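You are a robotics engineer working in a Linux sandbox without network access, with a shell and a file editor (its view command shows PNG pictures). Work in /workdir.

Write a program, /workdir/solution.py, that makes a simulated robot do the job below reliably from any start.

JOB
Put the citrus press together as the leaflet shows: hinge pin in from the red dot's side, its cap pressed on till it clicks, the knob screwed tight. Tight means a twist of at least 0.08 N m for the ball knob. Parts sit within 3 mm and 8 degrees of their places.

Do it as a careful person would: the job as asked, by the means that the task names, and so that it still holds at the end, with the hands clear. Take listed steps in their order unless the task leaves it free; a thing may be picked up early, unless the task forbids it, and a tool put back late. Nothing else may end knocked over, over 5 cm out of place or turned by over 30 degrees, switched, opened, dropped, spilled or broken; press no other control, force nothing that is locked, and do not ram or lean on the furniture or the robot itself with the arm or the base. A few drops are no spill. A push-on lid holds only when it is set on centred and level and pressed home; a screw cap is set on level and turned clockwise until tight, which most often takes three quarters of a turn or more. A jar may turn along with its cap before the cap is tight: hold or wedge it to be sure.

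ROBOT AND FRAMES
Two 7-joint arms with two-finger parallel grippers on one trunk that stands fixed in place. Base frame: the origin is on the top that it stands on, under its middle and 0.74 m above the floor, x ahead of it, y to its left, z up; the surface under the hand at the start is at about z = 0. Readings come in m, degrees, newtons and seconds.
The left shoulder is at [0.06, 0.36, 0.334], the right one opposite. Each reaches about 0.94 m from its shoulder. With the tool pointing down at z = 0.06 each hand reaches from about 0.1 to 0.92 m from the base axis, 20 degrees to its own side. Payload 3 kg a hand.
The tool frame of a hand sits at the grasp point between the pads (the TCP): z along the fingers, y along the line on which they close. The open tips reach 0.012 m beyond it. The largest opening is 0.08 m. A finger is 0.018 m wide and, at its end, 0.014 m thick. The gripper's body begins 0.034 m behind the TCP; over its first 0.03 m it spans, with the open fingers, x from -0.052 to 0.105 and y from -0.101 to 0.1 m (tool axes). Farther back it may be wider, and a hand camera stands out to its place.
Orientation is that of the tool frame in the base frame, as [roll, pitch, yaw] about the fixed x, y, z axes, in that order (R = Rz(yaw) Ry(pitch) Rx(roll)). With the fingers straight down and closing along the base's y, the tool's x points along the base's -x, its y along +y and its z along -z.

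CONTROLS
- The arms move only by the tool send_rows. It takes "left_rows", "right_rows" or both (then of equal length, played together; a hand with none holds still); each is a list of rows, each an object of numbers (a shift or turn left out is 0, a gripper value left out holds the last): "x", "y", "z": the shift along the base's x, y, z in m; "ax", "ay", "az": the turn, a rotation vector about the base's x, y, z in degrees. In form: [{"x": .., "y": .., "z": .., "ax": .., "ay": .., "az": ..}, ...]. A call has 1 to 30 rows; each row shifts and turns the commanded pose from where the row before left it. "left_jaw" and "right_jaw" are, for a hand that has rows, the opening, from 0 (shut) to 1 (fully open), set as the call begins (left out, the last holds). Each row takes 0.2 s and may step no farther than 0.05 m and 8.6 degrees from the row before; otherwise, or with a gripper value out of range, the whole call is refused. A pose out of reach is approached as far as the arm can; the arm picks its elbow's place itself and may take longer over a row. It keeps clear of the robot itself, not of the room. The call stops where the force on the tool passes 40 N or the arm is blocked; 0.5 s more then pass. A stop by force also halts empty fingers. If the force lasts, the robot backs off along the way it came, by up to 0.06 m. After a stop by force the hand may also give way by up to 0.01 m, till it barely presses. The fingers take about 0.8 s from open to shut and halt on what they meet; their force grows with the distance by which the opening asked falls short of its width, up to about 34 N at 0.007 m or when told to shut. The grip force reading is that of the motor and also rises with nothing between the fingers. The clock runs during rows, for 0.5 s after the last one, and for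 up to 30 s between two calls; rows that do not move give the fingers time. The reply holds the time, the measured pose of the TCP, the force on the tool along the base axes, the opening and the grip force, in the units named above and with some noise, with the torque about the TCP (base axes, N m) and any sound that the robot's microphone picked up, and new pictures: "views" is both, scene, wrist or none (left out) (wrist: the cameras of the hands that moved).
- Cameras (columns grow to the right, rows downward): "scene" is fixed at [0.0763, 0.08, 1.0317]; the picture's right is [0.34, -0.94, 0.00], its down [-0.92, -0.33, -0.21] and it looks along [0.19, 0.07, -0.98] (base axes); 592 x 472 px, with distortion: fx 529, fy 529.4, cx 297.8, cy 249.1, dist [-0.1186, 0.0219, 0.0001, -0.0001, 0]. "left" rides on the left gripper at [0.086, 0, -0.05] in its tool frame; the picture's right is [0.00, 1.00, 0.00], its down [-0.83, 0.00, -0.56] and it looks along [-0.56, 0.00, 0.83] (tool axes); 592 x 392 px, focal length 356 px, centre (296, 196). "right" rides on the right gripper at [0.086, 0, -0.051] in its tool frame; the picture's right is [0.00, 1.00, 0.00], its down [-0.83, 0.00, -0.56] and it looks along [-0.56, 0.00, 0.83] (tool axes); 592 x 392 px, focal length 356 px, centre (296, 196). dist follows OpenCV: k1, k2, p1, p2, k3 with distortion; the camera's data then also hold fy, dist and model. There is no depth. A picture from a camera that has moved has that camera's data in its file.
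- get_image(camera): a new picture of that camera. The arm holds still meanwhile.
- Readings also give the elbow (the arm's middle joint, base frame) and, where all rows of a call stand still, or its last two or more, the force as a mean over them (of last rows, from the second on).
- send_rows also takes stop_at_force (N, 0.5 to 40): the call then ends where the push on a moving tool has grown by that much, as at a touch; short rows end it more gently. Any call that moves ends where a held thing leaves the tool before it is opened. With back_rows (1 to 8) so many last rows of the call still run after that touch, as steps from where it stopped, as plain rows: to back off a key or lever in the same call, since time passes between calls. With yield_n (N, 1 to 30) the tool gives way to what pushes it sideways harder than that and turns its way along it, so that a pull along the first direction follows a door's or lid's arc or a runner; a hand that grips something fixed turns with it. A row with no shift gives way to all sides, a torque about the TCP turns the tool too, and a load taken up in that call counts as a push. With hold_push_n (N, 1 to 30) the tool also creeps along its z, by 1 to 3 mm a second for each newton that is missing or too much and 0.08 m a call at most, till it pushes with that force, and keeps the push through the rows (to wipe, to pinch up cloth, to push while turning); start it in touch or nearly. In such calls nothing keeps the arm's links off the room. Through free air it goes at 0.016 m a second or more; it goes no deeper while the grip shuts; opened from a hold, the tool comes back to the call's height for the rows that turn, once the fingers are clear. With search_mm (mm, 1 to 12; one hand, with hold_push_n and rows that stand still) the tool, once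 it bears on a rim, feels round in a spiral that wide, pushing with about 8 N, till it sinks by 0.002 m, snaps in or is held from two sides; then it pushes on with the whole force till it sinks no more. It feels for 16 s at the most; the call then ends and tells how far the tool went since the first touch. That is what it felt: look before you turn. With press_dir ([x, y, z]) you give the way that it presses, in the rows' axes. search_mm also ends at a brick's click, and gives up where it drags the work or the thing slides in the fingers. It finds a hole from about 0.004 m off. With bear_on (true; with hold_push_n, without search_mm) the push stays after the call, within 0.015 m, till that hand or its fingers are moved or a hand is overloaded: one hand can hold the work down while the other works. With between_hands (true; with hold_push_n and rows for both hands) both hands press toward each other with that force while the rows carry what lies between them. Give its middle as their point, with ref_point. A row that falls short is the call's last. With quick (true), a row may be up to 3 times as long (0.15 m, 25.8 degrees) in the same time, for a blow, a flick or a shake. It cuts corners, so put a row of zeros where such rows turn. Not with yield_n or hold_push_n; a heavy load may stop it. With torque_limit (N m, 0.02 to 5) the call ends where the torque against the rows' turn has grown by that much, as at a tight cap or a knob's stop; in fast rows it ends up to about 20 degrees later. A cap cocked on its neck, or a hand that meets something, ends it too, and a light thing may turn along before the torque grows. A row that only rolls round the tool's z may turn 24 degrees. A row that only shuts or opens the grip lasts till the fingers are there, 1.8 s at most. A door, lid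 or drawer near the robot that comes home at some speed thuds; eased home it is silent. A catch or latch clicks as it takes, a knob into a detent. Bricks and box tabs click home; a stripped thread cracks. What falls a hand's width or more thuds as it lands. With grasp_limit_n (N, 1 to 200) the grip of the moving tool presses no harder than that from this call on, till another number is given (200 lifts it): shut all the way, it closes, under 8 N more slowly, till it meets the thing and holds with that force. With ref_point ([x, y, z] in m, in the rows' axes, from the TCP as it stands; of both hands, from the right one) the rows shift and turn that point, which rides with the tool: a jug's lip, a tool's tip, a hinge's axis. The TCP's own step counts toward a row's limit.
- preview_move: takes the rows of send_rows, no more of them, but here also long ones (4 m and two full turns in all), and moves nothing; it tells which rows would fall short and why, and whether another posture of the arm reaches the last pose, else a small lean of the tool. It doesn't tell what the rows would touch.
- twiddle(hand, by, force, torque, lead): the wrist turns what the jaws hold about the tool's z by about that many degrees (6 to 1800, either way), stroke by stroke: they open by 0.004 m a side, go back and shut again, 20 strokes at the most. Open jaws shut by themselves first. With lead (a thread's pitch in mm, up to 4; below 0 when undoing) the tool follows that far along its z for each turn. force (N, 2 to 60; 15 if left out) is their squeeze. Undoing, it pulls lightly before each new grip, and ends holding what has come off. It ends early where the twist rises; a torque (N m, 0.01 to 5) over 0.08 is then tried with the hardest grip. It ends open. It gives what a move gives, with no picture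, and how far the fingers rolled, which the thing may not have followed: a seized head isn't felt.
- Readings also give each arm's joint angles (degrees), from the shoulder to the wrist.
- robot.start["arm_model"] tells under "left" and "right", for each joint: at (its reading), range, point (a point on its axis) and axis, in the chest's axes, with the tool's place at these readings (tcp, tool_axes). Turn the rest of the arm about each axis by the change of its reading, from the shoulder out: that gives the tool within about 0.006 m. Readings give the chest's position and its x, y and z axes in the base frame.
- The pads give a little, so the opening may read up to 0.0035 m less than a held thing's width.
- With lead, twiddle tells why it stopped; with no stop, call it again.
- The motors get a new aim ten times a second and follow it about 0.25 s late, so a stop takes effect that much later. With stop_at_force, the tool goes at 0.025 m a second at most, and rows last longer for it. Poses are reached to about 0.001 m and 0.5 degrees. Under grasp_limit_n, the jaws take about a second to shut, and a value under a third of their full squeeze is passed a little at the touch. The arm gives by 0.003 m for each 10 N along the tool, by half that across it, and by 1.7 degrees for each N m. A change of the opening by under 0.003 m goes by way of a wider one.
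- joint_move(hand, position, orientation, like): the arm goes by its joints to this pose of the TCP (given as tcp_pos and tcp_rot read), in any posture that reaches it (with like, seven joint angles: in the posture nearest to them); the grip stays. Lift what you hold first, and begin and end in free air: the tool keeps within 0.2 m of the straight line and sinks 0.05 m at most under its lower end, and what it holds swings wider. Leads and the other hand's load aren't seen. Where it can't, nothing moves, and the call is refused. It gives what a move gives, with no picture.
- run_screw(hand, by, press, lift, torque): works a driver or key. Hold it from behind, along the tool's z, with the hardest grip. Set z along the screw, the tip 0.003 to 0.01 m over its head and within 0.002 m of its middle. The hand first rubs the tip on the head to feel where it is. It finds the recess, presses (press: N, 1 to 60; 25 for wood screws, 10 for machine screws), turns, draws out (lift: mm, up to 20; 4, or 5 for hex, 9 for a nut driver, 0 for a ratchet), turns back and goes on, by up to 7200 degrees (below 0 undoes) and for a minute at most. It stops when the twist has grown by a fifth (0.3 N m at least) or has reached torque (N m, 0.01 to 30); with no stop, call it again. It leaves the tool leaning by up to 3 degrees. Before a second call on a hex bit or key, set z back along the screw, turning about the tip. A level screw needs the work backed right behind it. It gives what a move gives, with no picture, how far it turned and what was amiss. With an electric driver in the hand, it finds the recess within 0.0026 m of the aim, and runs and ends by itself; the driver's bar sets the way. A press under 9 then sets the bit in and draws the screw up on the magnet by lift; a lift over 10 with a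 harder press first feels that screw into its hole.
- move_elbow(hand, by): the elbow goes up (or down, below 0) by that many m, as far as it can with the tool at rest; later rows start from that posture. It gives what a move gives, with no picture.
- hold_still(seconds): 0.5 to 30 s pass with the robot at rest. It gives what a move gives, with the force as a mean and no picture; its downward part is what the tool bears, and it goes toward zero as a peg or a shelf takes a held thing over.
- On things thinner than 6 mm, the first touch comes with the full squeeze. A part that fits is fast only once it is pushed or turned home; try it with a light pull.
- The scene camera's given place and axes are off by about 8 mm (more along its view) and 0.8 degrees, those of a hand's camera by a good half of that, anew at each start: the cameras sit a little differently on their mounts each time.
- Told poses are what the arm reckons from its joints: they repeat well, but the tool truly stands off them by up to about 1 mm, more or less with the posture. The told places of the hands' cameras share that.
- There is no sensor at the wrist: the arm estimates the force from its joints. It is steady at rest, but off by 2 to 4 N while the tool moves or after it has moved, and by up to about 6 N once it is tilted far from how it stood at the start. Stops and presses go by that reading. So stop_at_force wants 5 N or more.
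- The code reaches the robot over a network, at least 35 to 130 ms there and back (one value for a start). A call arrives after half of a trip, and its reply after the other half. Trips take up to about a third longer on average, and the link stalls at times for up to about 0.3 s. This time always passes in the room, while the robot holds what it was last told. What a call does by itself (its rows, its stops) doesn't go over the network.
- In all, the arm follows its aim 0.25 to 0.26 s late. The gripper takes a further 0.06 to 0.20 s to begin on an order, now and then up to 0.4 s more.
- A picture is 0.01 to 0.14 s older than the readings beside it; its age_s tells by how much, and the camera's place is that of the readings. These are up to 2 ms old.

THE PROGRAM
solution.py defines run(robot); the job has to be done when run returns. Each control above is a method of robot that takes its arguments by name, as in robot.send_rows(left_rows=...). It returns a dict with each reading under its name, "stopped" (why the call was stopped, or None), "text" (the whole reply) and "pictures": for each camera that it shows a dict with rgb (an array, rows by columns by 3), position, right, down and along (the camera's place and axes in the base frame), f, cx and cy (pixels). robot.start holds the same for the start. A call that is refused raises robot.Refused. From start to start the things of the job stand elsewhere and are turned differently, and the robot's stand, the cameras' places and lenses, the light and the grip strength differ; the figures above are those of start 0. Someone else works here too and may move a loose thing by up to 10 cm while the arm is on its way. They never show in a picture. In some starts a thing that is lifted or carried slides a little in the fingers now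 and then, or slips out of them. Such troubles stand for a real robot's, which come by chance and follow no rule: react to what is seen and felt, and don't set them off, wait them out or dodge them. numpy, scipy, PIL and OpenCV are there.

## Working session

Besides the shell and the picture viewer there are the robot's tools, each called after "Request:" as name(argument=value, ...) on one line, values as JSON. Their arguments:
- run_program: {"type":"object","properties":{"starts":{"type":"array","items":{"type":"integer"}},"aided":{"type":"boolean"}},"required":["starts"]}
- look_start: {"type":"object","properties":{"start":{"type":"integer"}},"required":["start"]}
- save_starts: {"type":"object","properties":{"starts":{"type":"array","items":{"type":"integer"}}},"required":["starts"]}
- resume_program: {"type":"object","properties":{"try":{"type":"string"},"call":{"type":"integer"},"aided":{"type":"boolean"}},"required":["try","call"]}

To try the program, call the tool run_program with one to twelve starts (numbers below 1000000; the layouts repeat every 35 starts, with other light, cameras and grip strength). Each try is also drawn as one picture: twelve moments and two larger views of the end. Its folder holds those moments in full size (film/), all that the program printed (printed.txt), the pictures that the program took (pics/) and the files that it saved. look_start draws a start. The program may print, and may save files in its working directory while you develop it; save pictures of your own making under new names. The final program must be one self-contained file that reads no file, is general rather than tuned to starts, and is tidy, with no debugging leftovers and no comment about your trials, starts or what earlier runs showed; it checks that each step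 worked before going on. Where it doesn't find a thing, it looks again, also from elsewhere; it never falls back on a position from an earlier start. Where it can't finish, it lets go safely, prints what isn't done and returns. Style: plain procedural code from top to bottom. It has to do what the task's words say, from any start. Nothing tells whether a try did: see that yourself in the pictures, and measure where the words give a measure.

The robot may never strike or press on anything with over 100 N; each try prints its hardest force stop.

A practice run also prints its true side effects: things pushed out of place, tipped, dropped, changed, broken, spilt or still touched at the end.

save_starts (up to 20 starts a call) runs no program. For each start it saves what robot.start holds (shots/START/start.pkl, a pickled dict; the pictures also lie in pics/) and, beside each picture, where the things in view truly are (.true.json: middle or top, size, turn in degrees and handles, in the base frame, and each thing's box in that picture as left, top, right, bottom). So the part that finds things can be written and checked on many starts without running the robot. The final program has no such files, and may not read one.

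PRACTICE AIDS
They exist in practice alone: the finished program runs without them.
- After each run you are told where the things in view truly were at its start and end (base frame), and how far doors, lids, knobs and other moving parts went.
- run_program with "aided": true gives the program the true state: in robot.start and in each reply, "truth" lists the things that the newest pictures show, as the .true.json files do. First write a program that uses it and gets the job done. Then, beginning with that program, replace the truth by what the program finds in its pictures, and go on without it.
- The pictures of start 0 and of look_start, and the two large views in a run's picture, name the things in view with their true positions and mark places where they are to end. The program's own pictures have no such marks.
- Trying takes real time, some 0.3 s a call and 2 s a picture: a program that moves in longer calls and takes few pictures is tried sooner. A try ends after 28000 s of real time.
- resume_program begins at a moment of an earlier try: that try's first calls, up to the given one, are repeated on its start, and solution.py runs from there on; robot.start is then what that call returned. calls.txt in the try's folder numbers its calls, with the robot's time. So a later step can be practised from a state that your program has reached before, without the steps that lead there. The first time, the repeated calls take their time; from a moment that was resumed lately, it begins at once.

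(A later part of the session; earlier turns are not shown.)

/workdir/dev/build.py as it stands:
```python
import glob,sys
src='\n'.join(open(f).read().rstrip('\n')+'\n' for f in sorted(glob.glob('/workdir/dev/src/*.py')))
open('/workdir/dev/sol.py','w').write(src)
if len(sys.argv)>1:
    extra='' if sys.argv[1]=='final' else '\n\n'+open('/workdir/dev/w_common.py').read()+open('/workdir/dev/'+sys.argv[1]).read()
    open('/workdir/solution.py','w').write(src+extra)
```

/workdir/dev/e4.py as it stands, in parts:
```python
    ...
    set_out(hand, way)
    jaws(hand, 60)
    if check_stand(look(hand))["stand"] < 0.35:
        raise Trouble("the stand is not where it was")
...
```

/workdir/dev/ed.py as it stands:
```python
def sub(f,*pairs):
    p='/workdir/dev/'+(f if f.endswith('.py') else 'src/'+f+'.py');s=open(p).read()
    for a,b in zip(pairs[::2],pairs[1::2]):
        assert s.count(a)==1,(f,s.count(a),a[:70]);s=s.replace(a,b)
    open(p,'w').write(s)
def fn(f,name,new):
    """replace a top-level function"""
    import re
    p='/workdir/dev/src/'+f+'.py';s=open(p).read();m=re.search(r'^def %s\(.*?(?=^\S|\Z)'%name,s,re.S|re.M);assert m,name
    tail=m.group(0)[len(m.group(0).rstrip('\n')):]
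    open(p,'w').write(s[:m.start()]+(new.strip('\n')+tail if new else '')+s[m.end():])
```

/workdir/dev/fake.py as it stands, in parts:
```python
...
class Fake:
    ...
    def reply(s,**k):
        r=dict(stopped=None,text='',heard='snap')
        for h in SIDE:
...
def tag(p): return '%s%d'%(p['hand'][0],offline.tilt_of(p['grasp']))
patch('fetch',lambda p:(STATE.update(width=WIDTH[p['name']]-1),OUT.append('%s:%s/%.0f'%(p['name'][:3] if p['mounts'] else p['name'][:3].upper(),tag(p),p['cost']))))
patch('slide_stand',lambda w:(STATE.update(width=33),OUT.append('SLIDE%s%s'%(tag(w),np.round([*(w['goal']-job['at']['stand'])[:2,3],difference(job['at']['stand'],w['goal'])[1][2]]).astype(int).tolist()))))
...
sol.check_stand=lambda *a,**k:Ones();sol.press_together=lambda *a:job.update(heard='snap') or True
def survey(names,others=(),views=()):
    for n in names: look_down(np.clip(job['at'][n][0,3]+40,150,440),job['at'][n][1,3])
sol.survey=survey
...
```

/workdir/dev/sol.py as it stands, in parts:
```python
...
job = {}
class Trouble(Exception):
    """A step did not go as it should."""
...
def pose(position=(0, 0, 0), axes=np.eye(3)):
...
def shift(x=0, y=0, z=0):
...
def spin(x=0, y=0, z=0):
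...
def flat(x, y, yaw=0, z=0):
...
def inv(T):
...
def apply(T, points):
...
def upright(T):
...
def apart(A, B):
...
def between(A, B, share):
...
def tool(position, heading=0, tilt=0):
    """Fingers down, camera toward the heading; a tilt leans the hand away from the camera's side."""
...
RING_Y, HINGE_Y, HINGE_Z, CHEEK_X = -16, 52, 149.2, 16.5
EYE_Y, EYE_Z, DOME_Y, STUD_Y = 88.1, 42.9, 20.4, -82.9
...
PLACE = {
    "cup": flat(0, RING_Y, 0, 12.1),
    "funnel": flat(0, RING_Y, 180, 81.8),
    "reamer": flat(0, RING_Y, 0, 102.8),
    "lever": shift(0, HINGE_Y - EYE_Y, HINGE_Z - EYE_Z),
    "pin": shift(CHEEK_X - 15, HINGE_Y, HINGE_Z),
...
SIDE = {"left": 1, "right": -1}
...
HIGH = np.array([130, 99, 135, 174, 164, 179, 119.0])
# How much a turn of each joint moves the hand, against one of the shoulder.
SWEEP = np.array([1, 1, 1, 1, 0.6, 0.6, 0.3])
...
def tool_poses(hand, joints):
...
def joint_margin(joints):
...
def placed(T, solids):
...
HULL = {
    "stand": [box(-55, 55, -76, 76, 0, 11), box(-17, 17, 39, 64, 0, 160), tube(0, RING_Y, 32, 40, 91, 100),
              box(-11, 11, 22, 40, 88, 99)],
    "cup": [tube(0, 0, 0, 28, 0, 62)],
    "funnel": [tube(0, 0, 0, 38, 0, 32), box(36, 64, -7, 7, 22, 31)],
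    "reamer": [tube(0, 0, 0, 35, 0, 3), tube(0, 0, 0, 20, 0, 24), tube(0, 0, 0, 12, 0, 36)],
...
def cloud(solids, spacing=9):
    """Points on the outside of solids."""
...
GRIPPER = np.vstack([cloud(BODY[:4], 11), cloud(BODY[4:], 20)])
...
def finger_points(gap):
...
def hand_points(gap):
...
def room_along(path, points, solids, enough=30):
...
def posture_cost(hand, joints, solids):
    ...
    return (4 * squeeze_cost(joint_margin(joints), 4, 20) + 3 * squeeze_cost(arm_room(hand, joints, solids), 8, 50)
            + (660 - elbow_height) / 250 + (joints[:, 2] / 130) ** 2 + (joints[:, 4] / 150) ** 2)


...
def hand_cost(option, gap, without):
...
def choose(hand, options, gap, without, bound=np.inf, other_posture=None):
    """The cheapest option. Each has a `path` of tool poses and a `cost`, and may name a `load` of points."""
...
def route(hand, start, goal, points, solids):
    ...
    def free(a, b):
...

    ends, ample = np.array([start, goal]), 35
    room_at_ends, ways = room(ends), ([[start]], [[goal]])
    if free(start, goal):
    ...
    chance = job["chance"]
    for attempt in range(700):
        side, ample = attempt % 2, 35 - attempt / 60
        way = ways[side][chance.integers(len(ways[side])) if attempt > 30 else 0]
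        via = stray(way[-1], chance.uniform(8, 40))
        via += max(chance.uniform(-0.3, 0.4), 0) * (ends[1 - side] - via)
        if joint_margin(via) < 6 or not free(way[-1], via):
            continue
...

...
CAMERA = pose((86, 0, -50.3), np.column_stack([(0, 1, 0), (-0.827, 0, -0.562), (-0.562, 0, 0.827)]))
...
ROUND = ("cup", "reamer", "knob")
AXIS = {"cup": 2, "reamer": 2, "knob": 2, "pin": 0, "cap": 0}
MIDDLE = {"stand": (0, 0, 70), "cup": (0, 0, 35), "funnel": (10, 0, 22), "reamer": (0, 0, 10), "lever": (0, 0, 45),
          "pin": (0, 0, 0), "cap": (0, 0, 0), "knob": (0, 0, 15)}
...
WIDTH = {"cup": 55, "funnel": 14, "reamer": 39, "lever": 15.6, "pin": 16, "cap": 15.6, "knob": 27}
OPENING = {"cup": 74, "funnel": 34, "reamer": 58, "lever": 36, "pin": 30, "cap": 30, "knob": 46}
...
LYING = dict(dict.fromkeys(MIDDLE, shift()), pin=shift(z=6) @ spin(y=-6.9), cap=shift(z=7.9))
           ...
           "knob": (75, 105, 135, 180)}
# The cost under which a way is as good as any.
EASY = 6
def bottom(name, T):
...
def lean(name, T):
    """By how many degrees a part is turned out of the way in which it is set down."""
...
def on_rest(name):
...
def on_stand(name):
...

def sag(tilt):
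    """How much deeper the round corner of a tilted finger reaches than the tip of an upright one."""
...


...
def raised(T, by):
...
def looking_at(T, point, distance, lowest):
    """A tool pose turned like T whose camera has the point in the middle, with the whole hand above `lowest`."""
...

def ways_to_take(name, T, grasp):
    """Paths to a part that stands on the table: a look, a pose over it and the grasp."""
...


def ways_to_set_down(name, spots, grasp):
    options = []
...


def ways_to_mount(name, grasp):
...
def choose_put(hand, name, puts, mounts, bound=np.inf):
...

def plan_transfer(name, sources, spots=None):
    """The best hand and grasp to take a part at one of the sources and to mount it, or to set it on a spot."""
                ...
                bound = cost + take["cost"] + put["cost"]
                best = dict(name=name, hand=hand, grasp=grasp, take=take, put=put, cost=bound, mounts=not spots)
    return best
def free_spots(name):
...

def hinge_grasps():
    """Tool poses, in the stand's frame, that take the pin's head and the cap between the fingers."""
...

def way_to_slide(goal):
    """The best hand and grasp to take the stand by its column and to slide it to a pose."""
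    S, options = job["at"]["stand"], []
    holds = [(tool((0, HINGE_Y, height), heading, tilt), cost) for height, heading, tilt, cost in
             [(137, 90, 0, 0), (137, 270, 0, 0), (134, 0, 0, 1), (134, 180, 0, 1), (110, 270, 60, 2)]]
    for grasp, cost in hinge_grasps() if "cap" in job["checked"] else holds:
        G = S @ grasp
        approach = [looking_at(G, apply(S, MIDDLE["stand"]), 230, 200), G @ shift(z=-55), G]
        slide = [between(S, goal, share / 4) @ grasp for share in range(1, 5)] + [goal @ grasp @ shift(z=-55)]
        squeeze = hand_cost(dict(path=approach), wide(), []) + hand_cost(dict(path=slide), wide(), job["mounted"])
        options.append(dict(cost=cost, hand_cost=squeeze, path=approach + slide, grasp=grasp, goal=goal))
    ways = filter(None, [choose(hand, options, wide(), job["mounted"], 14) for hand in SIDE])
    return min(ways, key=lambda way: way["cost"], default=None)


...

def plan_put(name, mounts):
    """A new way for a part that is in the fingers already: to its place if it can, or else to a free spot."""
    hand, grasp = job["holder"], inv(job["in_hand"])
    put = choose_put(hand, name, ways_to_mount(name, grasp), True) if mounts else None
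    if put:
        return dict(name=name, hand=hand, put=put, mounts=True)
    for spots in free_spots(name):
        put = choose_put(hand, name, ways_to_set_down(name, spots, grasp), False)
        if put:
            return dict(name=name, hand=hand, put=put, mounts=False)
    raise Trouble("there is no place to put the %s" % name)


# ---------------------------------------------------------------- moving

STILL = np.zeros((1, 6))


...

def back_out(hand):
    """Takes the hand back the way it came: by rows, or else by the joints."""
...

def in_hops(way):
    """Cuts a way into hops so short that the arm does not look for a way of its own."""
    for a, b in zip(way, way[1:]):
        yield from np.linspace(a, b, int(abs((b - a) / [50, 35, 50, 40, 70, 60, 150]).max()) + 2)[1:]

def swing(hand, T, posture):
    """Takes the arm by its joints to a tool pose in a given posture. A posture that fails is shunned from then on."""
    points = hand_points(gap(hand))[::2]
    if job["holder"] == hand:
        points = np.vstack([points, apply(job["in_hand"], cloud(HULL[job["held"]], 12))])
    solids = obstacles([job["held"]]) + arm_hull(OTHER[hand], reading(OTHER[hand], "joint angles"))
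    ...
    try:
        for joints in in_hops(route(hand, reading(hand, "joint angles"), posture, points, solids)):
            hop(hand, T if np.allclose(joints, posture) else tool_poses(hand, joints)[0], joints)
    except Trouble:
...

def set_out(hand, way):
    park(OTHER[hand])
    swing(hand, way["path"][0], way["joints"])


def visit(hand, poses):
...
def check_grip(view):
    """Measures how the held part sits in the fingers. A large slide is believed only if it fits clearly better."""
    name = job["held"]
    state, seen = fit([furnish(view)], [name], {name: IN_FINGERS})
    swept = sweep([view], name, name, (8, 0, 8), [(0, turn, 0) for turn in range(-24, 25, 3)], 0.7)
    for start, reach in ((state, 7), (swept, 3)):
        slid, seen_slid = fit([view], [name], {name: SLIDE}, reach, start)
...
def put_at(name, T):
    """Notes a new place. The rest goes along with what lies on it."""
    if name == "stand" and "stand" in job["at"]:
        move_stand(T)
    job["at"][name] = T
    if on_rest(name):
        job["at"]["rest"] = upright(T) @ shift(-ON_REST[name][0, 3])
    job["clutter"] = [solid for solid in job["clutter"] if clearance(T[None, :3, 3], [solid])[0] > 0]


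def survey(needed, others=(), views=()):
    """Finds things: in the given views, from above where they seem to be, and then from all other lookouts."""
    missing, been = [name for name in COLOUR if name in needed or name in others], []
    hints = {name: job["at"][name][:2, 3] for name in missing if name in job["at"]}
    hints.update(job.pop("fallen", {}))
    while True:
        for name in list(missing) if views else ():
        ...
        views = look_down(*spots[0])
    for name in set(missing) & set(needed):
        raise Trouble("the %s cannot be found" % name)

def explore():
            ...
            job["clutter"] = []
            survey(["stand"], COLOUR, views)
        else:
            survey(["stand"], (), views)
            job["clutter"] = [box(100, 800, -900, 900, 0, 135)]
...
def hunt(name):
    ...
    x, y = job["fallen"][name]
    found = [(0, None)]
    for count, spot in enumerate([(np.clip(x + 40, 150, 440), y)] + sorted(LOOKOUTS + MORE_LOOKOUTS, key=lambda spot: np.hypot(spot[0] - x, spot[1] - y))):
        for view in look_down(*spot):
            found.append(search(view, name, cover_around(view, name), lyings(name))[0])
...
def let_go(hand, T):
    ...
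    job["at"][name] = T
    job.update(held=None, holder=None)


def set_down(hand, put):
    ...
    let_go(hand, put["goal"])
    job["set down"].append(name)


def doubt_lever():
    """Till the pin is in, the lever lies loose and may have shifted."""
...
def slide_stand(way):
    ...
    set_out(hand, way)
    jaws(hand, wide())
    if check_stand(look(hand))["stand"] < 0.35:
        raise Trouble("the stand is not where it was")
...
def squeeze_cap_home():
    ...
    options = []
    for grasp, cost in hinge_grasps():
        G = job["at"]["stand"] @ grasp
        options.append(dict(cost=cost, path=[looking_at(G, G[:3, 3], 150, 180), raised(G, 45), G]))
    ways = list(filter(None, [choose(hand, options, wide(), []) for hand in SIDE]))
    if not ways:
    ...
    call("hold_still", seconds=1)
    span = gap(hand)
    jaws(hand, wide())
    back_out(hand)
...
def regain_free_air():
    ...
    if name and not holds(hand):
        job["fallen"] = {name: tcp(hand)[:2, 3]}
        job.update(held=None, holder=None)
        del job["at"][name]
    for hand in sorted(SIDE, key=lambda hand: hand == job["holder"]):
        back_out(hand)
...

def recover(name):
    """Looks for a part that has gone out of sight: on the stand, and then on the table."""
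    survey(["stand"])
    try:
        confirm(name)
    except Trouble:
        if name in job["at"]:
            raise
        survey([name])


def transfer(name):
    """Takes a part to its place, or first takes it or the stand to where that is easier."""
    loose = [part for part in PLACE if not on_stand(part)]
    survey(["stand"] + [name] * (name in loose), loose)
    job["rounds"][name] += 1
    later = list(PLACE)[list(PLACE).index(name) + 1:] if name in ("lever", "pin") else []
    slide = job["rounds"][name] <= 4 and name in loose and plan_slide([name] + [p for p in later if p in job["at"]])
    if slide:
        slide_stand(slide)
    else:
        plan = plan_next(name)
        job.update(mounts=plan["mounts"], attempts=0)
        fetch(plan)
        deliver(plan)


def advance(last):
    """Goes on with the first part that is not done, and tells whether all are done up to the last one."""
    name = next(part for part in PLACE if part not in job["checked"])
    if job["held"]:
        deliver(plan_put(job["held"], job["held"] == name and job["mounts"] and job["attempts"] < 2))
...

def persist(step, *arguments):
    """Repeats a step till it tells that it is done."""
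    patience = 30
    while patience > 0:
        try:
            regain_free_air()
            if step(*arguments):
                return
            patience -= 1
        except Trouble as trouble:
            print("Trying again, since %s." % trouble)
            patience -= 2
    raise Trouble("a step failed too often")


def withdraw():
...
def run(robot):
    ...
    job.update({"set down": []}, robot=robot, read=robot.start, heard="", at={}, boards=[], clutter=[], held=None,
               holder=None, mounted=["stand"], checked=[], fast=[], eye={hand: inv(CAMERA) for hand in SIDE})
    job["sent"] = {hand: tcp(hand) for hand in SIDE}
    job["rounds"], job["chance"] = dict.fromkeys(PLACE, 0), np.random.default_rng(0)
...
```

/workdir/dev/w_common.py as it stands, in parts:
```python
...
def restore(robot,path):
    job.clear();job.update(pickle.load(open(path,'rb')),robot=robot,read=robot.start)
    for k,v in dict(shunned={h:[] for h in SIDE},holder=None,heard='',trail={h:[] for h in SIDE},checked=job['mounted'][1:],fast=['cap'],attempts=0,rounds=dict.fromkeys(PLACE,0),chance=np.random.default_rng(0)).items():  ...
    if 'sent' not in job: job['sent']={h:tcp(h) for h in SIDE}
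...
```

```bash
cd /workdir/dev; cat > t_hop.py <<'E'
import re,glob,numpy as np,ast,sys
from sol import *
rows=[]
for d in sorted(glob.glob('/workdir/runs/04[01]_start*')):
    try: times={int(l.split()[0]):float(l.split()[1]) for l in open(d+'/calls.txt') if l[0].isdigit()}
    except: continue
    last={};prev=None
    for l in open(d+'/log.txt'):
        m=re.match(r'#(\d+) \S+ (\S+) ([lr]) ',l)
        if not m: continue
        n=int(m.group(1));h=m.group(3)
        p=np.array(ast.literal_eval(re.search(r'-> (\[[^\]]*\])',l).group(1)))
        J=re.search(r' J (\[[^\]]*\])',l)
        J=J and np.array(ast.literal_eval(J.group(1)))
        if J is not None and prev and prev[0]==n-1 and prev[1]==h and prev[3] is not None and prev[4]==m.group(2) and n in times:
            rows.append((abs(J-prev[3]).max(),np.linalg.norm(p-prev[2]),times[n]-times[n-1]))
        prev=(n,h,p,J,m.group(2))
r=np.array(rows);print(len(r))
for a,b in zip([0,5,10,15,20,25,30,40,50,70,100],[5,10,15,20,25,30,40,50,70,100,200]):
    k=(r[:,0]>=a)&(r[:,0]<b)
    if k.sum(): print(a,b,k.sum(),'dist',np.median(r[k,1]).round(),'time',np.percentile(r[k,2],[10,50,90]).round(2))
E
python3 build.py; python3 t_hop.py; for s in 27 28 29 30 31 33; do echo == $s; grep "deliver/set_out\|set_out/swing/hop" ../runs/041_start$s/log.txt | grep -c deliver; done; python3 lg.py 041_start29 255 320 | cut -c1-200 | grep -v FIT
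```

```text
2562
0 5 2 dist 1.0 time [0.73 0.85 0.97]
5 10 8 dist 58.0 time [0.9  1.   1.18]
10 15 24 dist 99.0 time [1.   1.15 1.71]
15 20 98 dist 128.0 time [1.2 1.3 2.1]
20 25 201 dist 171.0 time [1.3 1.4 2.2]
25 30 407 dist 227.0 time [1.4 1.6 2.3]
30 40 967 dist 238.0 time [1.6 1.8 2.5]
40 50 464 dist 276.0 time [1.8 2.  2.7]
50 70 196 dist 245.0 time [2.  2.2 2.7]
70 100 122 dist 182.0 time [2.5 2.7 3.1]
100 200 73 dist 163.0 time [3.22 3.5  3.9 ]
== 27
25
== 28
5
== 29
62
== 30
30
== 31
30
== 33
24
#255 500s swing/hop r -> [153.9 139.9 94.3] J [39 24 36 133 1 32 72]
#256 502s fetch/jaws r {still right_jaw: 0.375} -> [154 139.8 94.2] gap 30.1 F [-0.7 -1.9 1.8]
#257 503s fetch/look r {still pic} -> [154 139.8 94.2] gap 30.1 F [-0.7 -1.9 1.7]
#258 504s fetch/move r {2r[-13.1 1.4 -24.9 0 0 -0.1]} -> [140.3 141.2 69.3] gap 30.1 F [-1 -1.8 -0.8]
#259 505s fetch/look r {still pic} -> [140.5 141.1 69.5] gap 30.1 F [-0.7 -1.8 -0.9]
#260 506s fetch/move r {2r[0.1 0.2 -30.1 0 -0.1 0.2]} -> [140.7 141.3 38.5] gap 30.1 F [-1.5 -0.5 2.5]
#261 508s fetch/feel r {7r[0.1 0 -24.8 0 0 0.1] stop_at_force: 10} -> [140.9 140.8 14.7] gap 30.1 F [-2.6 -0.2 1.6]
#262 509s fetch/jaws r {still right_jaw: 0.0} -> [140.8 140.8 14.5] gap 15.4 F [-3.4 0 1.9]
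#263 510s fetch/move r {2r[0 0.1 9.8 0 0 0]} -> [141.6 141.3 23.8] gap 15.4 F [-2.9 -1.4 -0.7]
#264 511s fetch/move r {2r[-0.3 0 45.1 0 -0.1 0.1]} -> [140.7 140.8 68.8] gap 15.4 F [-0.9 -2.2 -0.7]
#265 512s look_at_load/look r {still pic} -> [140.5 141 68.7] gap 15.4 F [-1 -2.9 -0.9]
#266 514s swing/hop r -> [160.6 170 116.8] J [43 26 33 122 -1 46 73]
#267 516s swing/hop r -> [173.9 90.2 196.6] J [47 3 24 136 19 53 -11]
#268 519s swing/hop r -> [148 30.4 282.1] J [57 -20 8 150 41 60 -95]
#269 522s swing/hop r -> [94.6 -14 365] J [65 -44 -6 163 62 67 -180]
#270 524s swing/hop r -> [216.7 2.5 274] J [66 -26 -4 156 21 43 -184]
#271 525s swing/hop r -> [264.6 86.6 239.5] J [64 -8 1 150 -20 19 -189]
#272 526s look_at_load/look r {still pic} -> [264.5 86.5 239.7] gap 15.4 F [1.3 -0.5 0.3]
#273 528s mount/move r {2r[8.3 -18.5 -30.9 -0.1 0 -0.3]} -> [272.6 67.2 208.8] gap 15.4 F [1.1 -0.1 1.2]
#274 529s look_at_load/look r {still pic} -> [272.6 67.3 209.1] gap 15.4 F [0.7 0.4 1.2]
#275 531s press_cap_on/move r {3r[14.1 4.9 -53.1 -0.2 -0.1 -0.1]} -> [287 72.2 155.4] gap 15.4 F [0.7 -1.3 0.9]
#276 532s look_at_load/look r {still pic} -> [286.9 72.1 155.7] gap 15.4 F [1 -1.8 0.7]
#277 535s press_cap_on/jaws l {still left_jaw: 0.0} -> [171.3 883.2 442.8] gap 0.0 F [-1.6 0 0.3]
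#278 538s swing/hop l -> [387.2 579.5 209.2] J [-54 7 8 131 26 84 -40]
#279 540s swing/hop l -> [305.8 242 149.5] J [-30 20 15 153 53 91 -81]
#280 542s press_cap_on/move l {3r[-18.8 -67.8 0 0 0 0.1]} -> [287.8 173.6 149.4] gap 0.0 F [1.1 -2.1 -3.5]
#281 543s press_cap_on/move r {3r[-0.1 4.4 -0.1 0.2 0 0]} -> [286.7 76.4 155.3] gap 15.4 F [2.1 -0.6 0.4]
#282 544s look_at_load/look r {still pic} -> [286.7 76.4 155.3] gap 15.4 F [1.7 -0.4 0.6]
#283 546s press_cap_on/move r {6r[-0.2 10.9 0.1 0 0 0]} -> [286.3 87.7 155.2] gap 15.4 F [0.1 -0.8 -0.1]
#284 548s press_cap_on/move l {3r[-0.4 -6.1 -0.1 0 0.1 -0.1]} -> [287.4 167.6 149.3] gap 0.0 F [0.6 -1.3 -2.8]
#285 548s press_together/shift_both l {2r[0 0.5 0 0 0 0] 2r[0 -1.2 0 0 0 0]} -> [287.8 166.9 149.3] gap 0.0 F [0.6 -1.8 -2.8] R [286.4 87.7 155.4] [0.1 -0.6 -0.1]
#286 549s press_together/shift_both l {2r[0 0.5 0 0 0 0] 2r[0 -1.2 0 0 0 0]} -> [287.6 165.5 149] gap 0.0 F [0.9 -2.2 -3.6] R [286.6 88.6 156.1] [0.4 -2.2 0.1]
#287 550s press_together/shift_both l {2r[0 -0.4 0 0 0 0] 2r[0 -1.2 0 0 0 0]} -> [287.2 164.1 149] gap 0.0 F [0.9 -2.1 -3.4] R [286.6 88.6 156] [0.2 -0.9 0.4]
#288 551s press_together/shift_both l {2r[0 -0.4 0 0 0 0] 2r[0 -1.2 0 0 0 0]} -> [287.2 162.6 148.9] gap 0.0 F [1.2 -1 -3] R [286.7 88.5 155.9] [0.1 -1.1 0.1]
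#289 552s press_together/shift_both l {2r[0 -0.3 0 0 0 0] 2r[0 -1.2 0 0 0 0]} -> [287.9 162.1 149] gap 0.0 F [0.9 -2 -3.2] R [286.3 87.1 156] [-0.3 -0.4 0.3]
#290 553s press_together/shift_both l {2r[0 1.1 0 0 0 0] 2r[0 -1.2 0 0 0 0]} -> [287.7 161.8 149.1] gap 0.0 F [-0.3 0.5 -2.9] R [286.5 87.7 155.5] [-0.9 -3.2 0.5]
#291 554s press_together/shift_both l {2r[0 0.5 0 0 0 0] 2r[0 -1.2 0 0 0 0]} -> [287.9 161.3 148.9] gap 0.0 F [-0.5 1.2 -2.5] R [286.6 87.4 155.4] [-0.7 -4.3 0.8]
#292 555s press_together/shift_both l {2r[0 0.8 0 0 0 0] 2r[0 -1.2 0 0 0 0]} -> [288 160.9 148.9] gap 0.0 F [-1.3 6.1 -1.5] R [286.4 87.2 155.5] [-0.6 -6.5 0.6]
#293 556s press_together/shift_both l {2r[0 1.3 0 0 0 0] 2r[0 -1.2 0 0 0 0]} -> [288 160.8 148.9] gap 0.0 F [-1.9 10 -0.9] R [286.6 88.2 155.4] [-0.9 -7.3 0.5]  heard: snap
#294 557s press_together/shift_both l {2r[0 4 0 0 0 0] 2r[0 -2.9 0 0 0 0]} -> [288 161.1 149] gap 0.0 F [-0.2 -1.8 -2.1] R [286.7 88.1 155.7] [-0.6 0.9 -1.7]
  >> press_together True snap cpu 0
#295 559s back_out/move l {7r[19.1 80.7 -0.1 0 0 0]} -> [306.8 241.6 149.3] gap 0.0 F [0.9 -1.4 -3.4]
#296 560s let_go/jaws r {still right_jaw: 0.34500000000000003} -> [286.7 88.1 155.7] gap 27.3 F [-0.5 1 1]
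#297 564s back_out/move r {10r[-21.9 -2.1 84.2 0.2 0 0.3]} -> [264.9 85.8 239.1] gap 27.3 F [-0.2 -1.2 1.4]
#298 564s mount/look r {still pic} -> [264.9 85.8 239.3] gap 27.3 F [0.1 -1.3 1.7]
  >> inspect cap True [[0.3 0 -0] [0 0 0]] cpu 1
== advance knob checkpoint 298
#299 568s swing/hop r -> [540.6 -250.6 345.1] J [14 -15 1 136 -10 49 -94]
#300 571s swing/hop r -> [418.8 -611.6 464.9] J [-34 -22 -1 122 0 80 0]
#301 573s swing/hop l -> [395.8 202.4 255.8] J [-24 8 28 131 35 98 -29]
#302 575s swing/hop l -> [422.5 117.8 411] J [-11 -3 37 108 16 105 24]
#303 576s look_down/look l {still pic} -> [422.8 117.7 410.7] gap 0.0 F [0.3 -0.2 -1.1]
  >> plan_slide [knob] None cpu 0
  >> plan_next knob left mounts=True cost=1.0 tilt=0 cpu 1
#304 580s swing/hop l -> [390.9 14.3 228.9] J [10 5 35 127 0 64 -38]
#305 582s swing/hop l -> [230.5 -60.6 96.5] J [39 13 26 146 -15 23 -101]
#306 583s fetch/jaws l {still left_jaw: 0.575} -> [230.5 -60.8 96.6] gap 45.8 F [-1 0.1 -0.2]
#307 584s fetch/look l {still pic} -> [230.5 -60.7 96.5] gap 45.8 F [-1 0.1 -0.5]
#308 585s fetch/move l {1r[-5.6 2.3 -23.8 0 0.1 0.7]} -> [224.1 -58.2 73] gap 45.8 F [-0.3 -0.5 -0.4]
#309 586s fetch/look l {still pic} -> [224.5 -58.5 73.4] gap 45.8 F [-0.3 -0.7 0]
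#310 587s fetch/move l {2r[-0.1 -0.4 -29.8 0.1 -0.1 0.4]} -> [224.7 -59.1 43.2] gap 45.8 F [-0.4 0.3 0.9]
#311 589s fetch/feel l {7r[-0.1 0.1 -25 -0.1 0 0] stop_at_force: 10} -> [224.8 -58.8 18.3] gap 45.8 F [-1 0.1 0.4]
#312 590s fetch/jaws l {still left_jaw: 0.0} -> [224.8 -58.6 18] gap 26.2 F [0.2 0.6 0.7]
#313 591s fetch/move l {2r[-0.1 0 10 -0.1 0.1 0]} -> [224.7 -58.3 28.1] gap 26.2 F [-1.3 0.3 0.1]
#314 592s fetch/move l {2r[-0.1 -0.2 45 0 -0.1 0]} -> [224.1 -58.5 73.6] gap 26.2 F [-0.3 -1.2 0.1]
#315 593s look_at_load/look l {still pic} -> [224.3 -58.6 73.5] gap 26.2 F [-0.1 -0.7 0]
#316 595s swing/hop l -> [302.9 -107.4 185.8] J [30 6 32 142 -14 18 -74]
#317 596s swing/hop l -> [407.8 11 232.6] J [2 -6 44 143 4 33 -52]  heard: thud thud
#318 597s swing/hop l -> [408 11.2 232.7] J [2 -6 44 143 3 33 -52] stopped (left hand): the held thing left the tool; the commanded pose is now the measured one stopped (left hand): the held thing lef
PRINT Trying again since the left arm was stopped: stopped (left hand): the held thing left the tool; the commanded pose is now the measured one.
#319 598s regain_free_air/jaws l {still left_jaw: 0.0} -> [408 11.2 232.6] gap 0.0 F [0 -0.5 -1.2]
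== advance knob checkpoint 319
#320 599s swing/hop l -> [437.2 18.9 261.7] J [1 -7 42 139 3 38 -52]
```

```bash
cd /workdir/dev; cp -r src /tmp/src_before_rescue; cat > /tmp/e1.py <<'E'
import sys; sys.path.insert(0,'/workdir/dev')
from ed import *
# ---- planning
sub('d_plan','''            + (660 - elbow_height) / 250 + (joints[:, 2] / 130) ** 2 + (joints[:, 4] / 150) ** 2)''',
'''            + (660 - elbow_height) / 250 + (joints[:, 2] / 130) ** 2 + (joints[:, 4] / 150) ** 2
            + np.clip((STRAIGHT_WRIST + 5 - joints[:, 5]) / 4, 0, 2.5))''',
'''    ends, ample = np.array([start, goal]), 35
''','''    def modest(via, slack):
        """Whether a posture keeps the tool about as low and as upright as it is at the ends."""
        heights, tilts = np.array([(T[2, 3], T[2, 2]) for T in tool_poses(hand, np.vstack([via, ends]))]).T
        return (joint_margin(via) > 6 and via[5] > STRAIGHT_WRIST - slack / 20
                and heights[0] < heights[1:].max() + 40 + slack / 2 and tilts[0] < tilts[1:].max() + 0.1 + slack / 600)

    ends, ample = np.array([start, goal]), 35
''',
'''    for attempt in range(700):
        side, ample = attempt % 2, 35 - attempt / 60
        way = ways[side][chance.integers(len(ways[side])) if attempt > 30 else 0]''',
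'''    for attempt in range(1400):
        side, ample = attempt % 2, 35 - attempt / 100
        way = ways[side][chance.integers(len(ways[side])) if attempt > 60 else 0]''',
'if joint_margin(via) < 6 or not free(way[-1], via):','if not modest(via, attempt) or not free(way[-1], via):')
sub('c_kin','''# How much a turn of each joint''','''# With the sixth joint under this, the wrist is nearly straight and moves by the joints tend to be refused.
STRAIGHT_WRIST = 8
# How much a turn of each joint''')
sub('e_grasps','''# The cost under which''','''# Holds for a part in any pose: middle, line on which the fingers close (none: any across its axis), width.
HOLDS = {"cup": [((0, 0, 36), None, 54)],
         "funnel": [((54, 0, 26.5), (0, 1, 0), 14), ((0, 0, 25), None, 76)],
         "reamer": [((0, 0, 11), None, 39), ((0, 0, 1.4), None, 69)],
         "lever": [((0, y, 47), (1, 0, 0), 15.6) for y in (14, -25, 55)] + [((0, DOME_Y, 7), (0, 1, 0), 58)],
         "pin": [((21, 0, 0), None, 16), ((-2, 0, 0), None, 6), ((0, 0, 0), (1, 0, 0), 54)],
         "cap": [((0, 0, 0), None, 15.6), ((0, 0, 0), (1, 0, 0), 14)],
         "knob": [((0, 0, 15.9), None, 27)]}
# The cost under which''',
'''def sag(tilt):''','''def lies_well(name):
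    T = job["at"][name]
    return on_rest(name) or lean(name, T) < 7 and (bottom(name, T) < 2.5 or on_stand(name))


def lose(name, T):
    """Notes that a part is somewhere near a pose, and may lie any way round."""
    job["at"].pop(name, None)
    job["fallen"][name] = T[:2, 3]


def sag(tilt):''')
fn('e_grasps','ways_to_take','''
def path_to_take(name, T, G):
    """A look at a part, a pose over it and the grasp."""
    return [looking_at(G, apply(T, MIDDLE[name]), 210 if name == "lever" else 160, 80), raised(G, 55), G]


def ways_to_take(name, T, grasp):
    turns = [(np.eye(4), 0)]
    if name in ROUND:
        turns = [(spin(z=turn), 0) for turn in range(0, 360, 15)]
    elif name == "pin" and on_rest(name):
        turns += [(spin(x=roll), 0.5) for roll in (-14, 14)]
    return [dict(cost=cost, turn=turn, path=path_to_take(name, T, T @ turn @ grasp)) for turn, cost in turns]
''')
fn('e_grasps','ways_to_set_down','''
def way_to_set_down(name, goal, grasp, cost=0):
    G = goal @ grasp
    return dict(cost=cost, goal=goal, path=[raised(G, 110), raised(G, 55), G], load=apply(inv(grasp), cloud(HULL[name])))


def ways_to_set_down(name, spots, grasp):
    turns = range(0, 360, 15) if name in ROUND else [0]
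    return [way_to_set_down(name, spot @ spin(z=turn), grasp) for spot in spots for turn in turns]


def over_table(G, width):
    """By how much a tool pose has to be raised for the hand to clear the table."""
    return max(0, 0.3 - apply(G, finger_points(width))[:, 2].min(), 6 - apply(G, GRIPPER)[:, 2].min())


def lays(name, grasp):
    """Poses in which a part that is held askew can be let go over the origin. Leaning and falling cost."""
    found = []
    for tilt in np.arange(-45, 68, 7.5):
        T = tool((0, 0, 0), 0, tilt) @ inv(grasp)
        T = shift(*-apply(T, MIDDLE[name])[:2], -bottom(name, T)) @ T
        fall = over_table(T @ grasp, 40)
        if fall < 12:
            found.append((lean(name, T) / 5 + fall / 3 + abs(tilt) / 60, raised(T, fall)))
    return sorted(found, key=lambda each: each[0])[:5]
''')
sub('e_grasps','''                best = dict(name=name, hand=hand, grasp=grasp, take=take, put=put, cost=bound, mounts=not spots)''',
'''                best = dict(name=name, hand=hand, grasp=grasp, width=WIDTH[name], opening=OPENING[name], take=take,
                            put=put, cost=bound, mounts=not spots)''')
fn('e_grasps','hinge_grasps','')
fn('e_grasps','wide','')
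fn('e_grasps','way_to_slide','''
def way_to_slide(goal):
    """The best hand and grasp to take the stand by its column and to slide it to a pose."""
    S, options = job["at"]["stand"], []
    for height, heading, tilt, cost in COLUMN_HOLDS:
        grasp = tool((0, HINGE_Y, height), heading, tilt)
        G = S @ grasp
        approach = [looking_at(G, apply(S, MIDDLE["stand"]), 230, 200), G @ shift(z=-55), G]
        slide = [between(S, goal, share / 4) @ grasp for share in range(1, 5)] + [goal @ grasp @ shift(z=-55)]
        squeeze = hand_cost(dict(path=approach), 60, []) + hand_cost(dict(path=slide), 60, job["mounted"])
        options.append(dict(cost=cost, hand_cost=squeeze, path=approach + slide, grasp=grasp, goal=goal))
    ways = filter(None, [choose(hand, options, 60, job["mounted"], 14) for hand in SIDE])
    return min(ways, key=lambda way: way["cost"], default=None)
''')
sub('e_grasps','''# The cost under which''','''# Holds on the stand's column: height, heading, tilt, cost.
COLUMN_HOLDS = [(137, 90, 0, 0), (137, 270, 0, 0), (134, 0, 0, 1), (134, 180, 0, 1), (110, 270, 60, 2),
                (105, 270, 45, 2), (110, 90, -45, 3)]
# The cost under which''')
fn('e_grasps','plan_next','''
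def closing_lines(name, T, line):
    """The level or nearly level lines on which the fingers can close on a part."""
    if line:
        lines = [T[:3, :3] @ line, -T[:3, :3] @ line]
    else:
        axis = T[:3, AXIS.get(name, 2)]
        level_line = np.cross(axis + (1e-3, 0, 0), (0, 0, 1))
        about = np.array([0, 0, 1]) if name == "knob" else axis
        lines = [apply(spin(*turn * about), level_line / np.linalg.norm(level_line)) for turn in range(0, 360, 15)]
    return [each for each in lines if abs(each[2]) < 0.6]


def ways_to_rescue(name, middle, line, width):
    """Paths to take a part by a hold. Each costs the more, the less upright the part can then be set down."""
    T, options = job["at"][name], []
    middle, own, points = apply(T, middle), placed(T, HULL[name]), hand_points(width + 8)
    for x, y, z in closing_lines(name, T, line):
        frame = pose(middle) @ spin(z=np.degrees(np.arctan2(x, -y))) @ spin(x=-np.degrees(np.arcsin(z)))
        for tilt, depth in [(tilt, depth) for tilt in range(-45, 61, 15) for depth in (3, 8)]:
            G = frame @ tool((0, 0, 0), 0, tilt) @ shift(z=-depth)
            G = raised(G, over_table(G, width + 20))
            across, _, along = apply(inv(G), middle)
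            if abs(across) < 6.5 and along < 11 and room_along([raised(G, 55), G], points, own) > 0:
                laying = min([cost for cost, _ in lays(name, inv(T) @ G)], default=np.inf)
                cost = laying + 6 * abs(z) + along / 8 + abs(tilt) / 60 + job["chance"].uniform(0, 2 * job["misses"])
                options.append(dict(cost=cost, turn=np.eye(4), path=path_to_take(name, T, G)))
    return options


def plan_rescue(name):
    """The best hand and grasp to pick up a part that has tumbled or is hemmed in."""
    best, bound = None, np.inf
    for middle, line, width in HOLDS[name]:
        options, opening = ways_to_rescue(name, middle, line, width), min(width + 16, 80)
        for hand in SIDE:
            take = choose(hand, options, opening, [name], bound)
            if take:
                bound = take["cost"]
                best = dict(name=name, hand=hand, grasp=inv(job["at"][name]) @ take["path"][2], width=width,
                            opening=opening, take=take, put=None, cost=bound, mounts=False)
    if not best:
        raise Trouble("the hands find no room to take the %s" % name)
    return best


def plan_next(name):
    """The next transfer on the way to mounting a part."""
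    if job["misses"] > 2 or not lies_well(name):
        return plan_rescue(name)
    direct = None if name == "cap" and on_rest(name) else plan_transfer(name, [job["at"][name]])
    if direct and (direct["cost"] < 9 or name in job["set down"]):
        return direct
    detour = plan_detour(name)
    if direct and (not detour or detour["cost"] > direct["cost"] - 3):
        return direct
    return detour or plan_rescue(name)
''')
fn('e_grasps','plan_put','''
def plan_put(name, mounts):
    """A new way for a part that is in the fingers already: to its place if it can, or else to a free spot."""
    hand, grasp = job["holder"], inv(job["in_hand"])
    best = choose_put(hand, name, ways_to_mount(name, grasp), True) if mounts else None
    if best:
        return dict(name=name, hand=hand, put=best, mounts=True)
    for tries, spots in enumerate(free_spots(name)):
        if best and tries > 2:
            break
        ways = [way_to_set_down(name, flat(*spots[0][:2, 3], heading) @ T, grasp, cost)
                for cost, T in lays(name, grasp) for heading in range(0, 360, 30)]
        best = choose(hand, ways, gap(hand) + 13, [name], best["cost"] - 1 if best else np.inf) or best
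    if not best:
        raise Trouble("there is no place to put the %s" % name)
    return dict(name=name, hand=hand, put=dict(best, unsure=True), mounts=False)
''')
# ---- moving
sub('f_move','''def back_out(hand):''','''def glide(hand, T, joints):
    """Goes where a hop would, but by rows, which carry a load more gently. A hop mends the posture if need be."""
    poses = tool_poses(hand, np.linspace(reading(hand, "joint angles"), joints, 4))[1:-1]
    if not send(hand, rows_along([job["sent"][hand], *poses, T], 28)):
        raise Trouble("the %s hand was stopped: %s" % (hand, job["read"]["stopped"]))
    if abs(reading(hand, "joint angles") - joints).max() > 9 or apart(tcp(hand), T)[0] > 3:
        hop(hand, T, joints)


def back_out(hand):''',
'''def in_hops(way):
    """Cuts a way into hops so short that the arm does not look for a way of its own."""
    for a, b in zip(way, way[1:]):
        yield from np.linspace(a, b, int(abs((b - a) / [50, 35, 50, 40, 70, 60, 150]).max()) + 2)[1:]''',
'''def in_hops(way, share):
    """Cuts a way into hops so short that the arm does not look for a way of its own."""
    for a, b in zip(way, way[1:]):
        yield from np.linspace(a, b, int(abs((b - a) / [50, 35, 50, 40, 70, 60, 150]).max() / share) + 2)[1:]''',
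'''    points = hand_points(gap(hand))[::2]
    if job["holder"] == hand:
''','''    points, step, share = hand_points(gap(hand))[::2], hop, 1
    if job["holder"] == hand:
        step, share = glide, 0.6
''',
'''points, solids)):
            hop(hand, T if''','''points, solids), share):
            step(hand, T if''')
# ---- finding
sub('i_find','''    job["at"][name] = T
    if on_rest(name):
        job["at"]["rest"] = upright(T) @ shift(-ON_REST[name][0, 3])
''','''    moved, job["at"][name] = T is not job["at"].get(name), T
    if on_rest(name):
        job["at"]["rest"] = upright(T) @ shift(-ON_REST[name][0, 3])
    elif name == "cap" and moved:
        lose(name, T)
''','''"""Notes a new place. The rest goes along with what lies on it."""''',
'''"""Notes a new place. The rest goes along with what lies on it. The cap's open end does not show from above."""''',
'''def survey(needed, others=(), views=()):
    """Finds things: in the given views, from above where they seem to be, and then from all other lookouts."""
    missing, been = [name for name in COLOUR if name in needed or name in others], []''',
'''def survey(parts=(), views=()):
    """Finds the stand and parts: in the given views, from above where they seem to be, then from all lookouts."""
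    missing, been = [name for name in COLOUR if name == "stand" or name in parts], []''',
'''    hints.update(job.pop("fallen", {}))
''','',
'''    for name in set(missing) & set(needed):
        raise Trouble("the %s cannot be found" % name)''','''    if "stand" in missing:
        raise Trouble("the stand cannot be found")''',
'survey(["stand"], COLOUR, views)','survey(COLOUR, views)','survey(["stand"], (), views)','survey((), views)')
sub('i_lost','''        job["at"][name] = T
''','''        job["at"][name] = T
        if lies_well(name) and not on_stand(name):
            job["at"][name] = upright(T) @ LYING[name]
''','''    found = [(0, None)]
    for count, spot in enumerate([(np.clip(x + 40, 150, 440), y)] + sorted(LOOKOUTS + MORE_LOOKOUTS, key=lambda spot: np.hypot(spot[0] - x, spot[1] - y))):
''','''    spots, found = sorted(LOOKOUTS + MORE_LOOKOUTS, key=lambda spot: np.hypot(spot[0] - x, spot[1] - y)), [(0, None)]
    for count, spot in enumerate([(np.clip(x + 40, 150, 440), y)] + spots):
''')
# ---- steps
fn('j_steps','fetch','''
def miss(name, what):
    """A part that is missed twice in a row may lie otherwise than it seems from above."""
    job["misses"] += 1
    if job["misses"] > 1 or name in job["fallen"] or on_stand(name):
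        lose(name, job["at"][name])
    raise Trouble(what % name)


def fetch(plan):
    name, hand, take = plan["name"], plan["hand"], plan["take"]
    set_out(hand, take)
    jaws(hand, plan["opening"])
    for _ in range(4):
        if locate(look(hand), name) < 0.35:
            miss(name, "the %s is not where it was")
        G = job["at"][name] @ take["turn"] @ plan["grasp"]
        if apart(tcp(hand), raised(G, 55))[0] < 3:
            break
        move(hand, raised(G, 55))
    move(hand, raised(G, 25))
    if not feel(hand, G):
        miss(name, "the fingers met something over the %s")
    job["in_hand"] = inv(tcp(hand)) @ job["at"][name] @ take["turn"]
    job["in_hand"][1, 3] = inv(plan["grasp"])[1, 3]
    jaws(hand, 0)
    if abs(gap(hand) + 1 - plan["width"]) > 4:
        jaws(hand, plan["opening"])
        miss(name, "the fingers missed the %s")
    job.update(held=name, holder=hand, misses=0)
    job["fallen"].pop(name, None)
    move(hand, raised(G, 10), step=5)
    move(hand, raised(G, 55))
    job["trail"][hand] = []
    look_at_load(hand)
''')
sub('j_steps','''    name = job["held"]
    jaws(hand, WIDTH[name] + 12)
    job["at"][name] = T
''','''    jaws(hand, gap(hand) + 13)
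    job["at"][job["held"]] = T
''','''    job["set down"].append(name)
''','''    job["set down"].append(name)
    if put.get("unsure"):
        lose(name, put["goal"])
''','''    set_out(hand, way)
    jaws(hand, wide())
    if check_stand(look(hand))["stand"] < 0.35:
        raise Trouble("the stand is not where it was")
    S =''','''    set_out(hand, way)
    jaws(hand, 60)
    if check_stand(look(hand))["stand"] < 0.35:
        raise Trouble("the stand is not where it was")
    S =''','''        jaws(hand, wide())
        doubt_lever()''','''        jaws(hand, 60)
        doubt_lever()''',
'''    for grasp, cost in hinge_grasps():
        G = job["at"]["stand"] @ grasp
        options.append(dict(cost=cost, path=[looking_at(G, G[:3, 3], 150, 180), raised(G, 45), G]))
    ways = list(filter(None, [choose(hand, options, wide(), []) for hand in SIDE]))''',
'''    for heading, tilt in [(heading, tilt) for heading in (90, 270) for tilt in range(-30, 46, 15)]:
        G = job["at"]["stand"] @ tool((-1.3, HINGE_Y, HINGE_Z + 3), heading, tilt)
        options.append(dict(cost=abs(tilt) / 40, path=[looking_at(G, G[:3, 3], 150, 180), raised(G, 45), G]))
    ways = list(filter(None, [choose(hand, options, 76, []) for hand in SIDE]))''',
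'''    set_out(hand, way)
    jaws(hand, wide())''','''    set_out(hand, way)
    jaws(hand, 76)''','''    span = gap(hand)
    jaws(hand, wide())''','''    span = gap(hand)
    jaws(hand, 76)''')
sub('z_run','''        job["fallen"] = {name: tcp(hand)[:2, 3]}
        job.update(held=None, holder=None)
        del job["at"][name]
''','''        job.update(held=None, holder=None)
        lose(name, tcp(hand))
''')
fn('z_run','recover','''
def recover(name):
    """Looks for a part that has gone out of sight: on the stand if it may be there, and then on the table."""
    survey()
    stand = job["at"]["stand"][:2, 3]
    if name in job["mounted"] or np.linalg.norm(job["fallen"].get(name, stand) - stand) < 140:
        try:
            return confirm(name)
        except Trouble:
            if name in job["at"]:
                raise
    job["fallen"].setdefault(name, stand)
    hunt(name)
''')
fn('z_run','transfer','''
def transfer(name):
    """Takes a part to its place, or first takes it or the stand to where that is easier."""
    last = job["at"][name]
    survey([part for part in PLACE if not on_stand(part) and part not in job["fallen"]])
    if name not in job["at"]:
        lose(name, last)
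        raise Trouble("the %s is not where it was" % name)
    job["rounds"][name] += 1
    later = list(PLACE)[list(PLACE).index(name) + 1:] if name in ("lever", "pin") else []
    names = [part for part in [name] + later if part in job["at"] and lies_well(part) and not on_stand(part)]
    slide = job["rounds"][name] <= 4 and name in names and plan_slide(names)
    if slide:
        return slide_stand(slide)
    plan = plan_next(name)
    job.update(mounts=plan["mounts"], attempts=0)
    fetch(plan)
    if plan["put"]:
        deliver(plan)
''')
fn('z_run','persist','''
def persist(step, *arguments):
    """Repeats a step till it tells that it is done, within limits of rounds and of time."""
    deadline = job["read"]["t"] + 1500
    for _ in range(36):
        try:
            regain_free_air()
            if step(*arguments):
                return
        except Trouble as trouble:
            print("Trying again, since %s." % trouble)
        if job["read"]["t"] > deadline:
            break
    raise Trouble("a step failed too often")
''')
sub('z_run','''holder=None, mounted=["stand"], checked=[], fast=[], eye={hand: inv(CAMERA) for hand in SIDE})
    job["sent"]''','''holder=None, mounted=["stand"], checked=[], fast=[], fallen={}, misses=0)
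    job["eye"] = {hand: inv(CAMERA) for hand in SIDE}
    job["sent"]''')
sub('fake.py','''def survey(names,others=(),views=()):
    for n in names:''','''def survey(parts=(),views=()):
    for n in ['stand']+list(parts)[:1]:''',"r=dict(stopped=None,","r=dict(t=0,stopped=None,","STATE.update(width=WIDTH[p['name']]-1)","STATE.update(width=p['width']-1)")
sub('w_common.py',"attempts=0,rounds","attempts=0,misses=0,fallen={},rounds")
E
python3 /tmp/e1.py && python3 build.py && python3 t_names.py; (python3 fake.py 0 1 2 3 4 5 6 7 8 9 10 11 12 14 15 16 17 > f1.txt 2>&1 &  python3 fake.py 18 19 20 21 22 23 24 25 26 27 28 29 30 31 32 33 34 > f2.txt 2>&1; wait); cat f1.txt f2.txt
```

```text
unused local circle in lathe
unused local frames in arm_balls
unused local T in placed
unused local spacing in cloud
unused local points in room_along
unused local T in ways_to_take
unused local grasp in ways_to_take
unused local grasp in ways_to_set_down
unused local turns in ways_to_set_down
unused local step in move_stand
unused local level_line in closing_lines
unused local about in closing_lines
unused local spots in plan_put
unused local leg in rows_along
unused local view in find_edges
unused local lines in find_edges
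unused local along in find_edges
unused local state in scene_of
unused local owners in fit
unused local light in edge_maps
unused local dx in edge_maps
unused local dy in edge_maps
unused local pixels in edge_score
unused local step in sweep
unused local side in furnish
unused local side in look_from
unused local tilt in look_from
unused local point in look_from
unused local distance in look_from
unused local lowest in look_from
unused local spread in find_askew
unused local view in search
unused local covered in search
unused local along in find_leaflets
unused local x in look_down
unused local parts in survey
unused local unsure in survey
unused local known in survey
unused local name in cover_around
unused local covers in settle
unused local covers in judge
unused local far in judge
unused local goal in lower_in
unused {'_', 'run'}
long lines [645]
Still running in the background as job /tmp/bash_jobs.1000/fd71675a2a59 (pid 9956).
```

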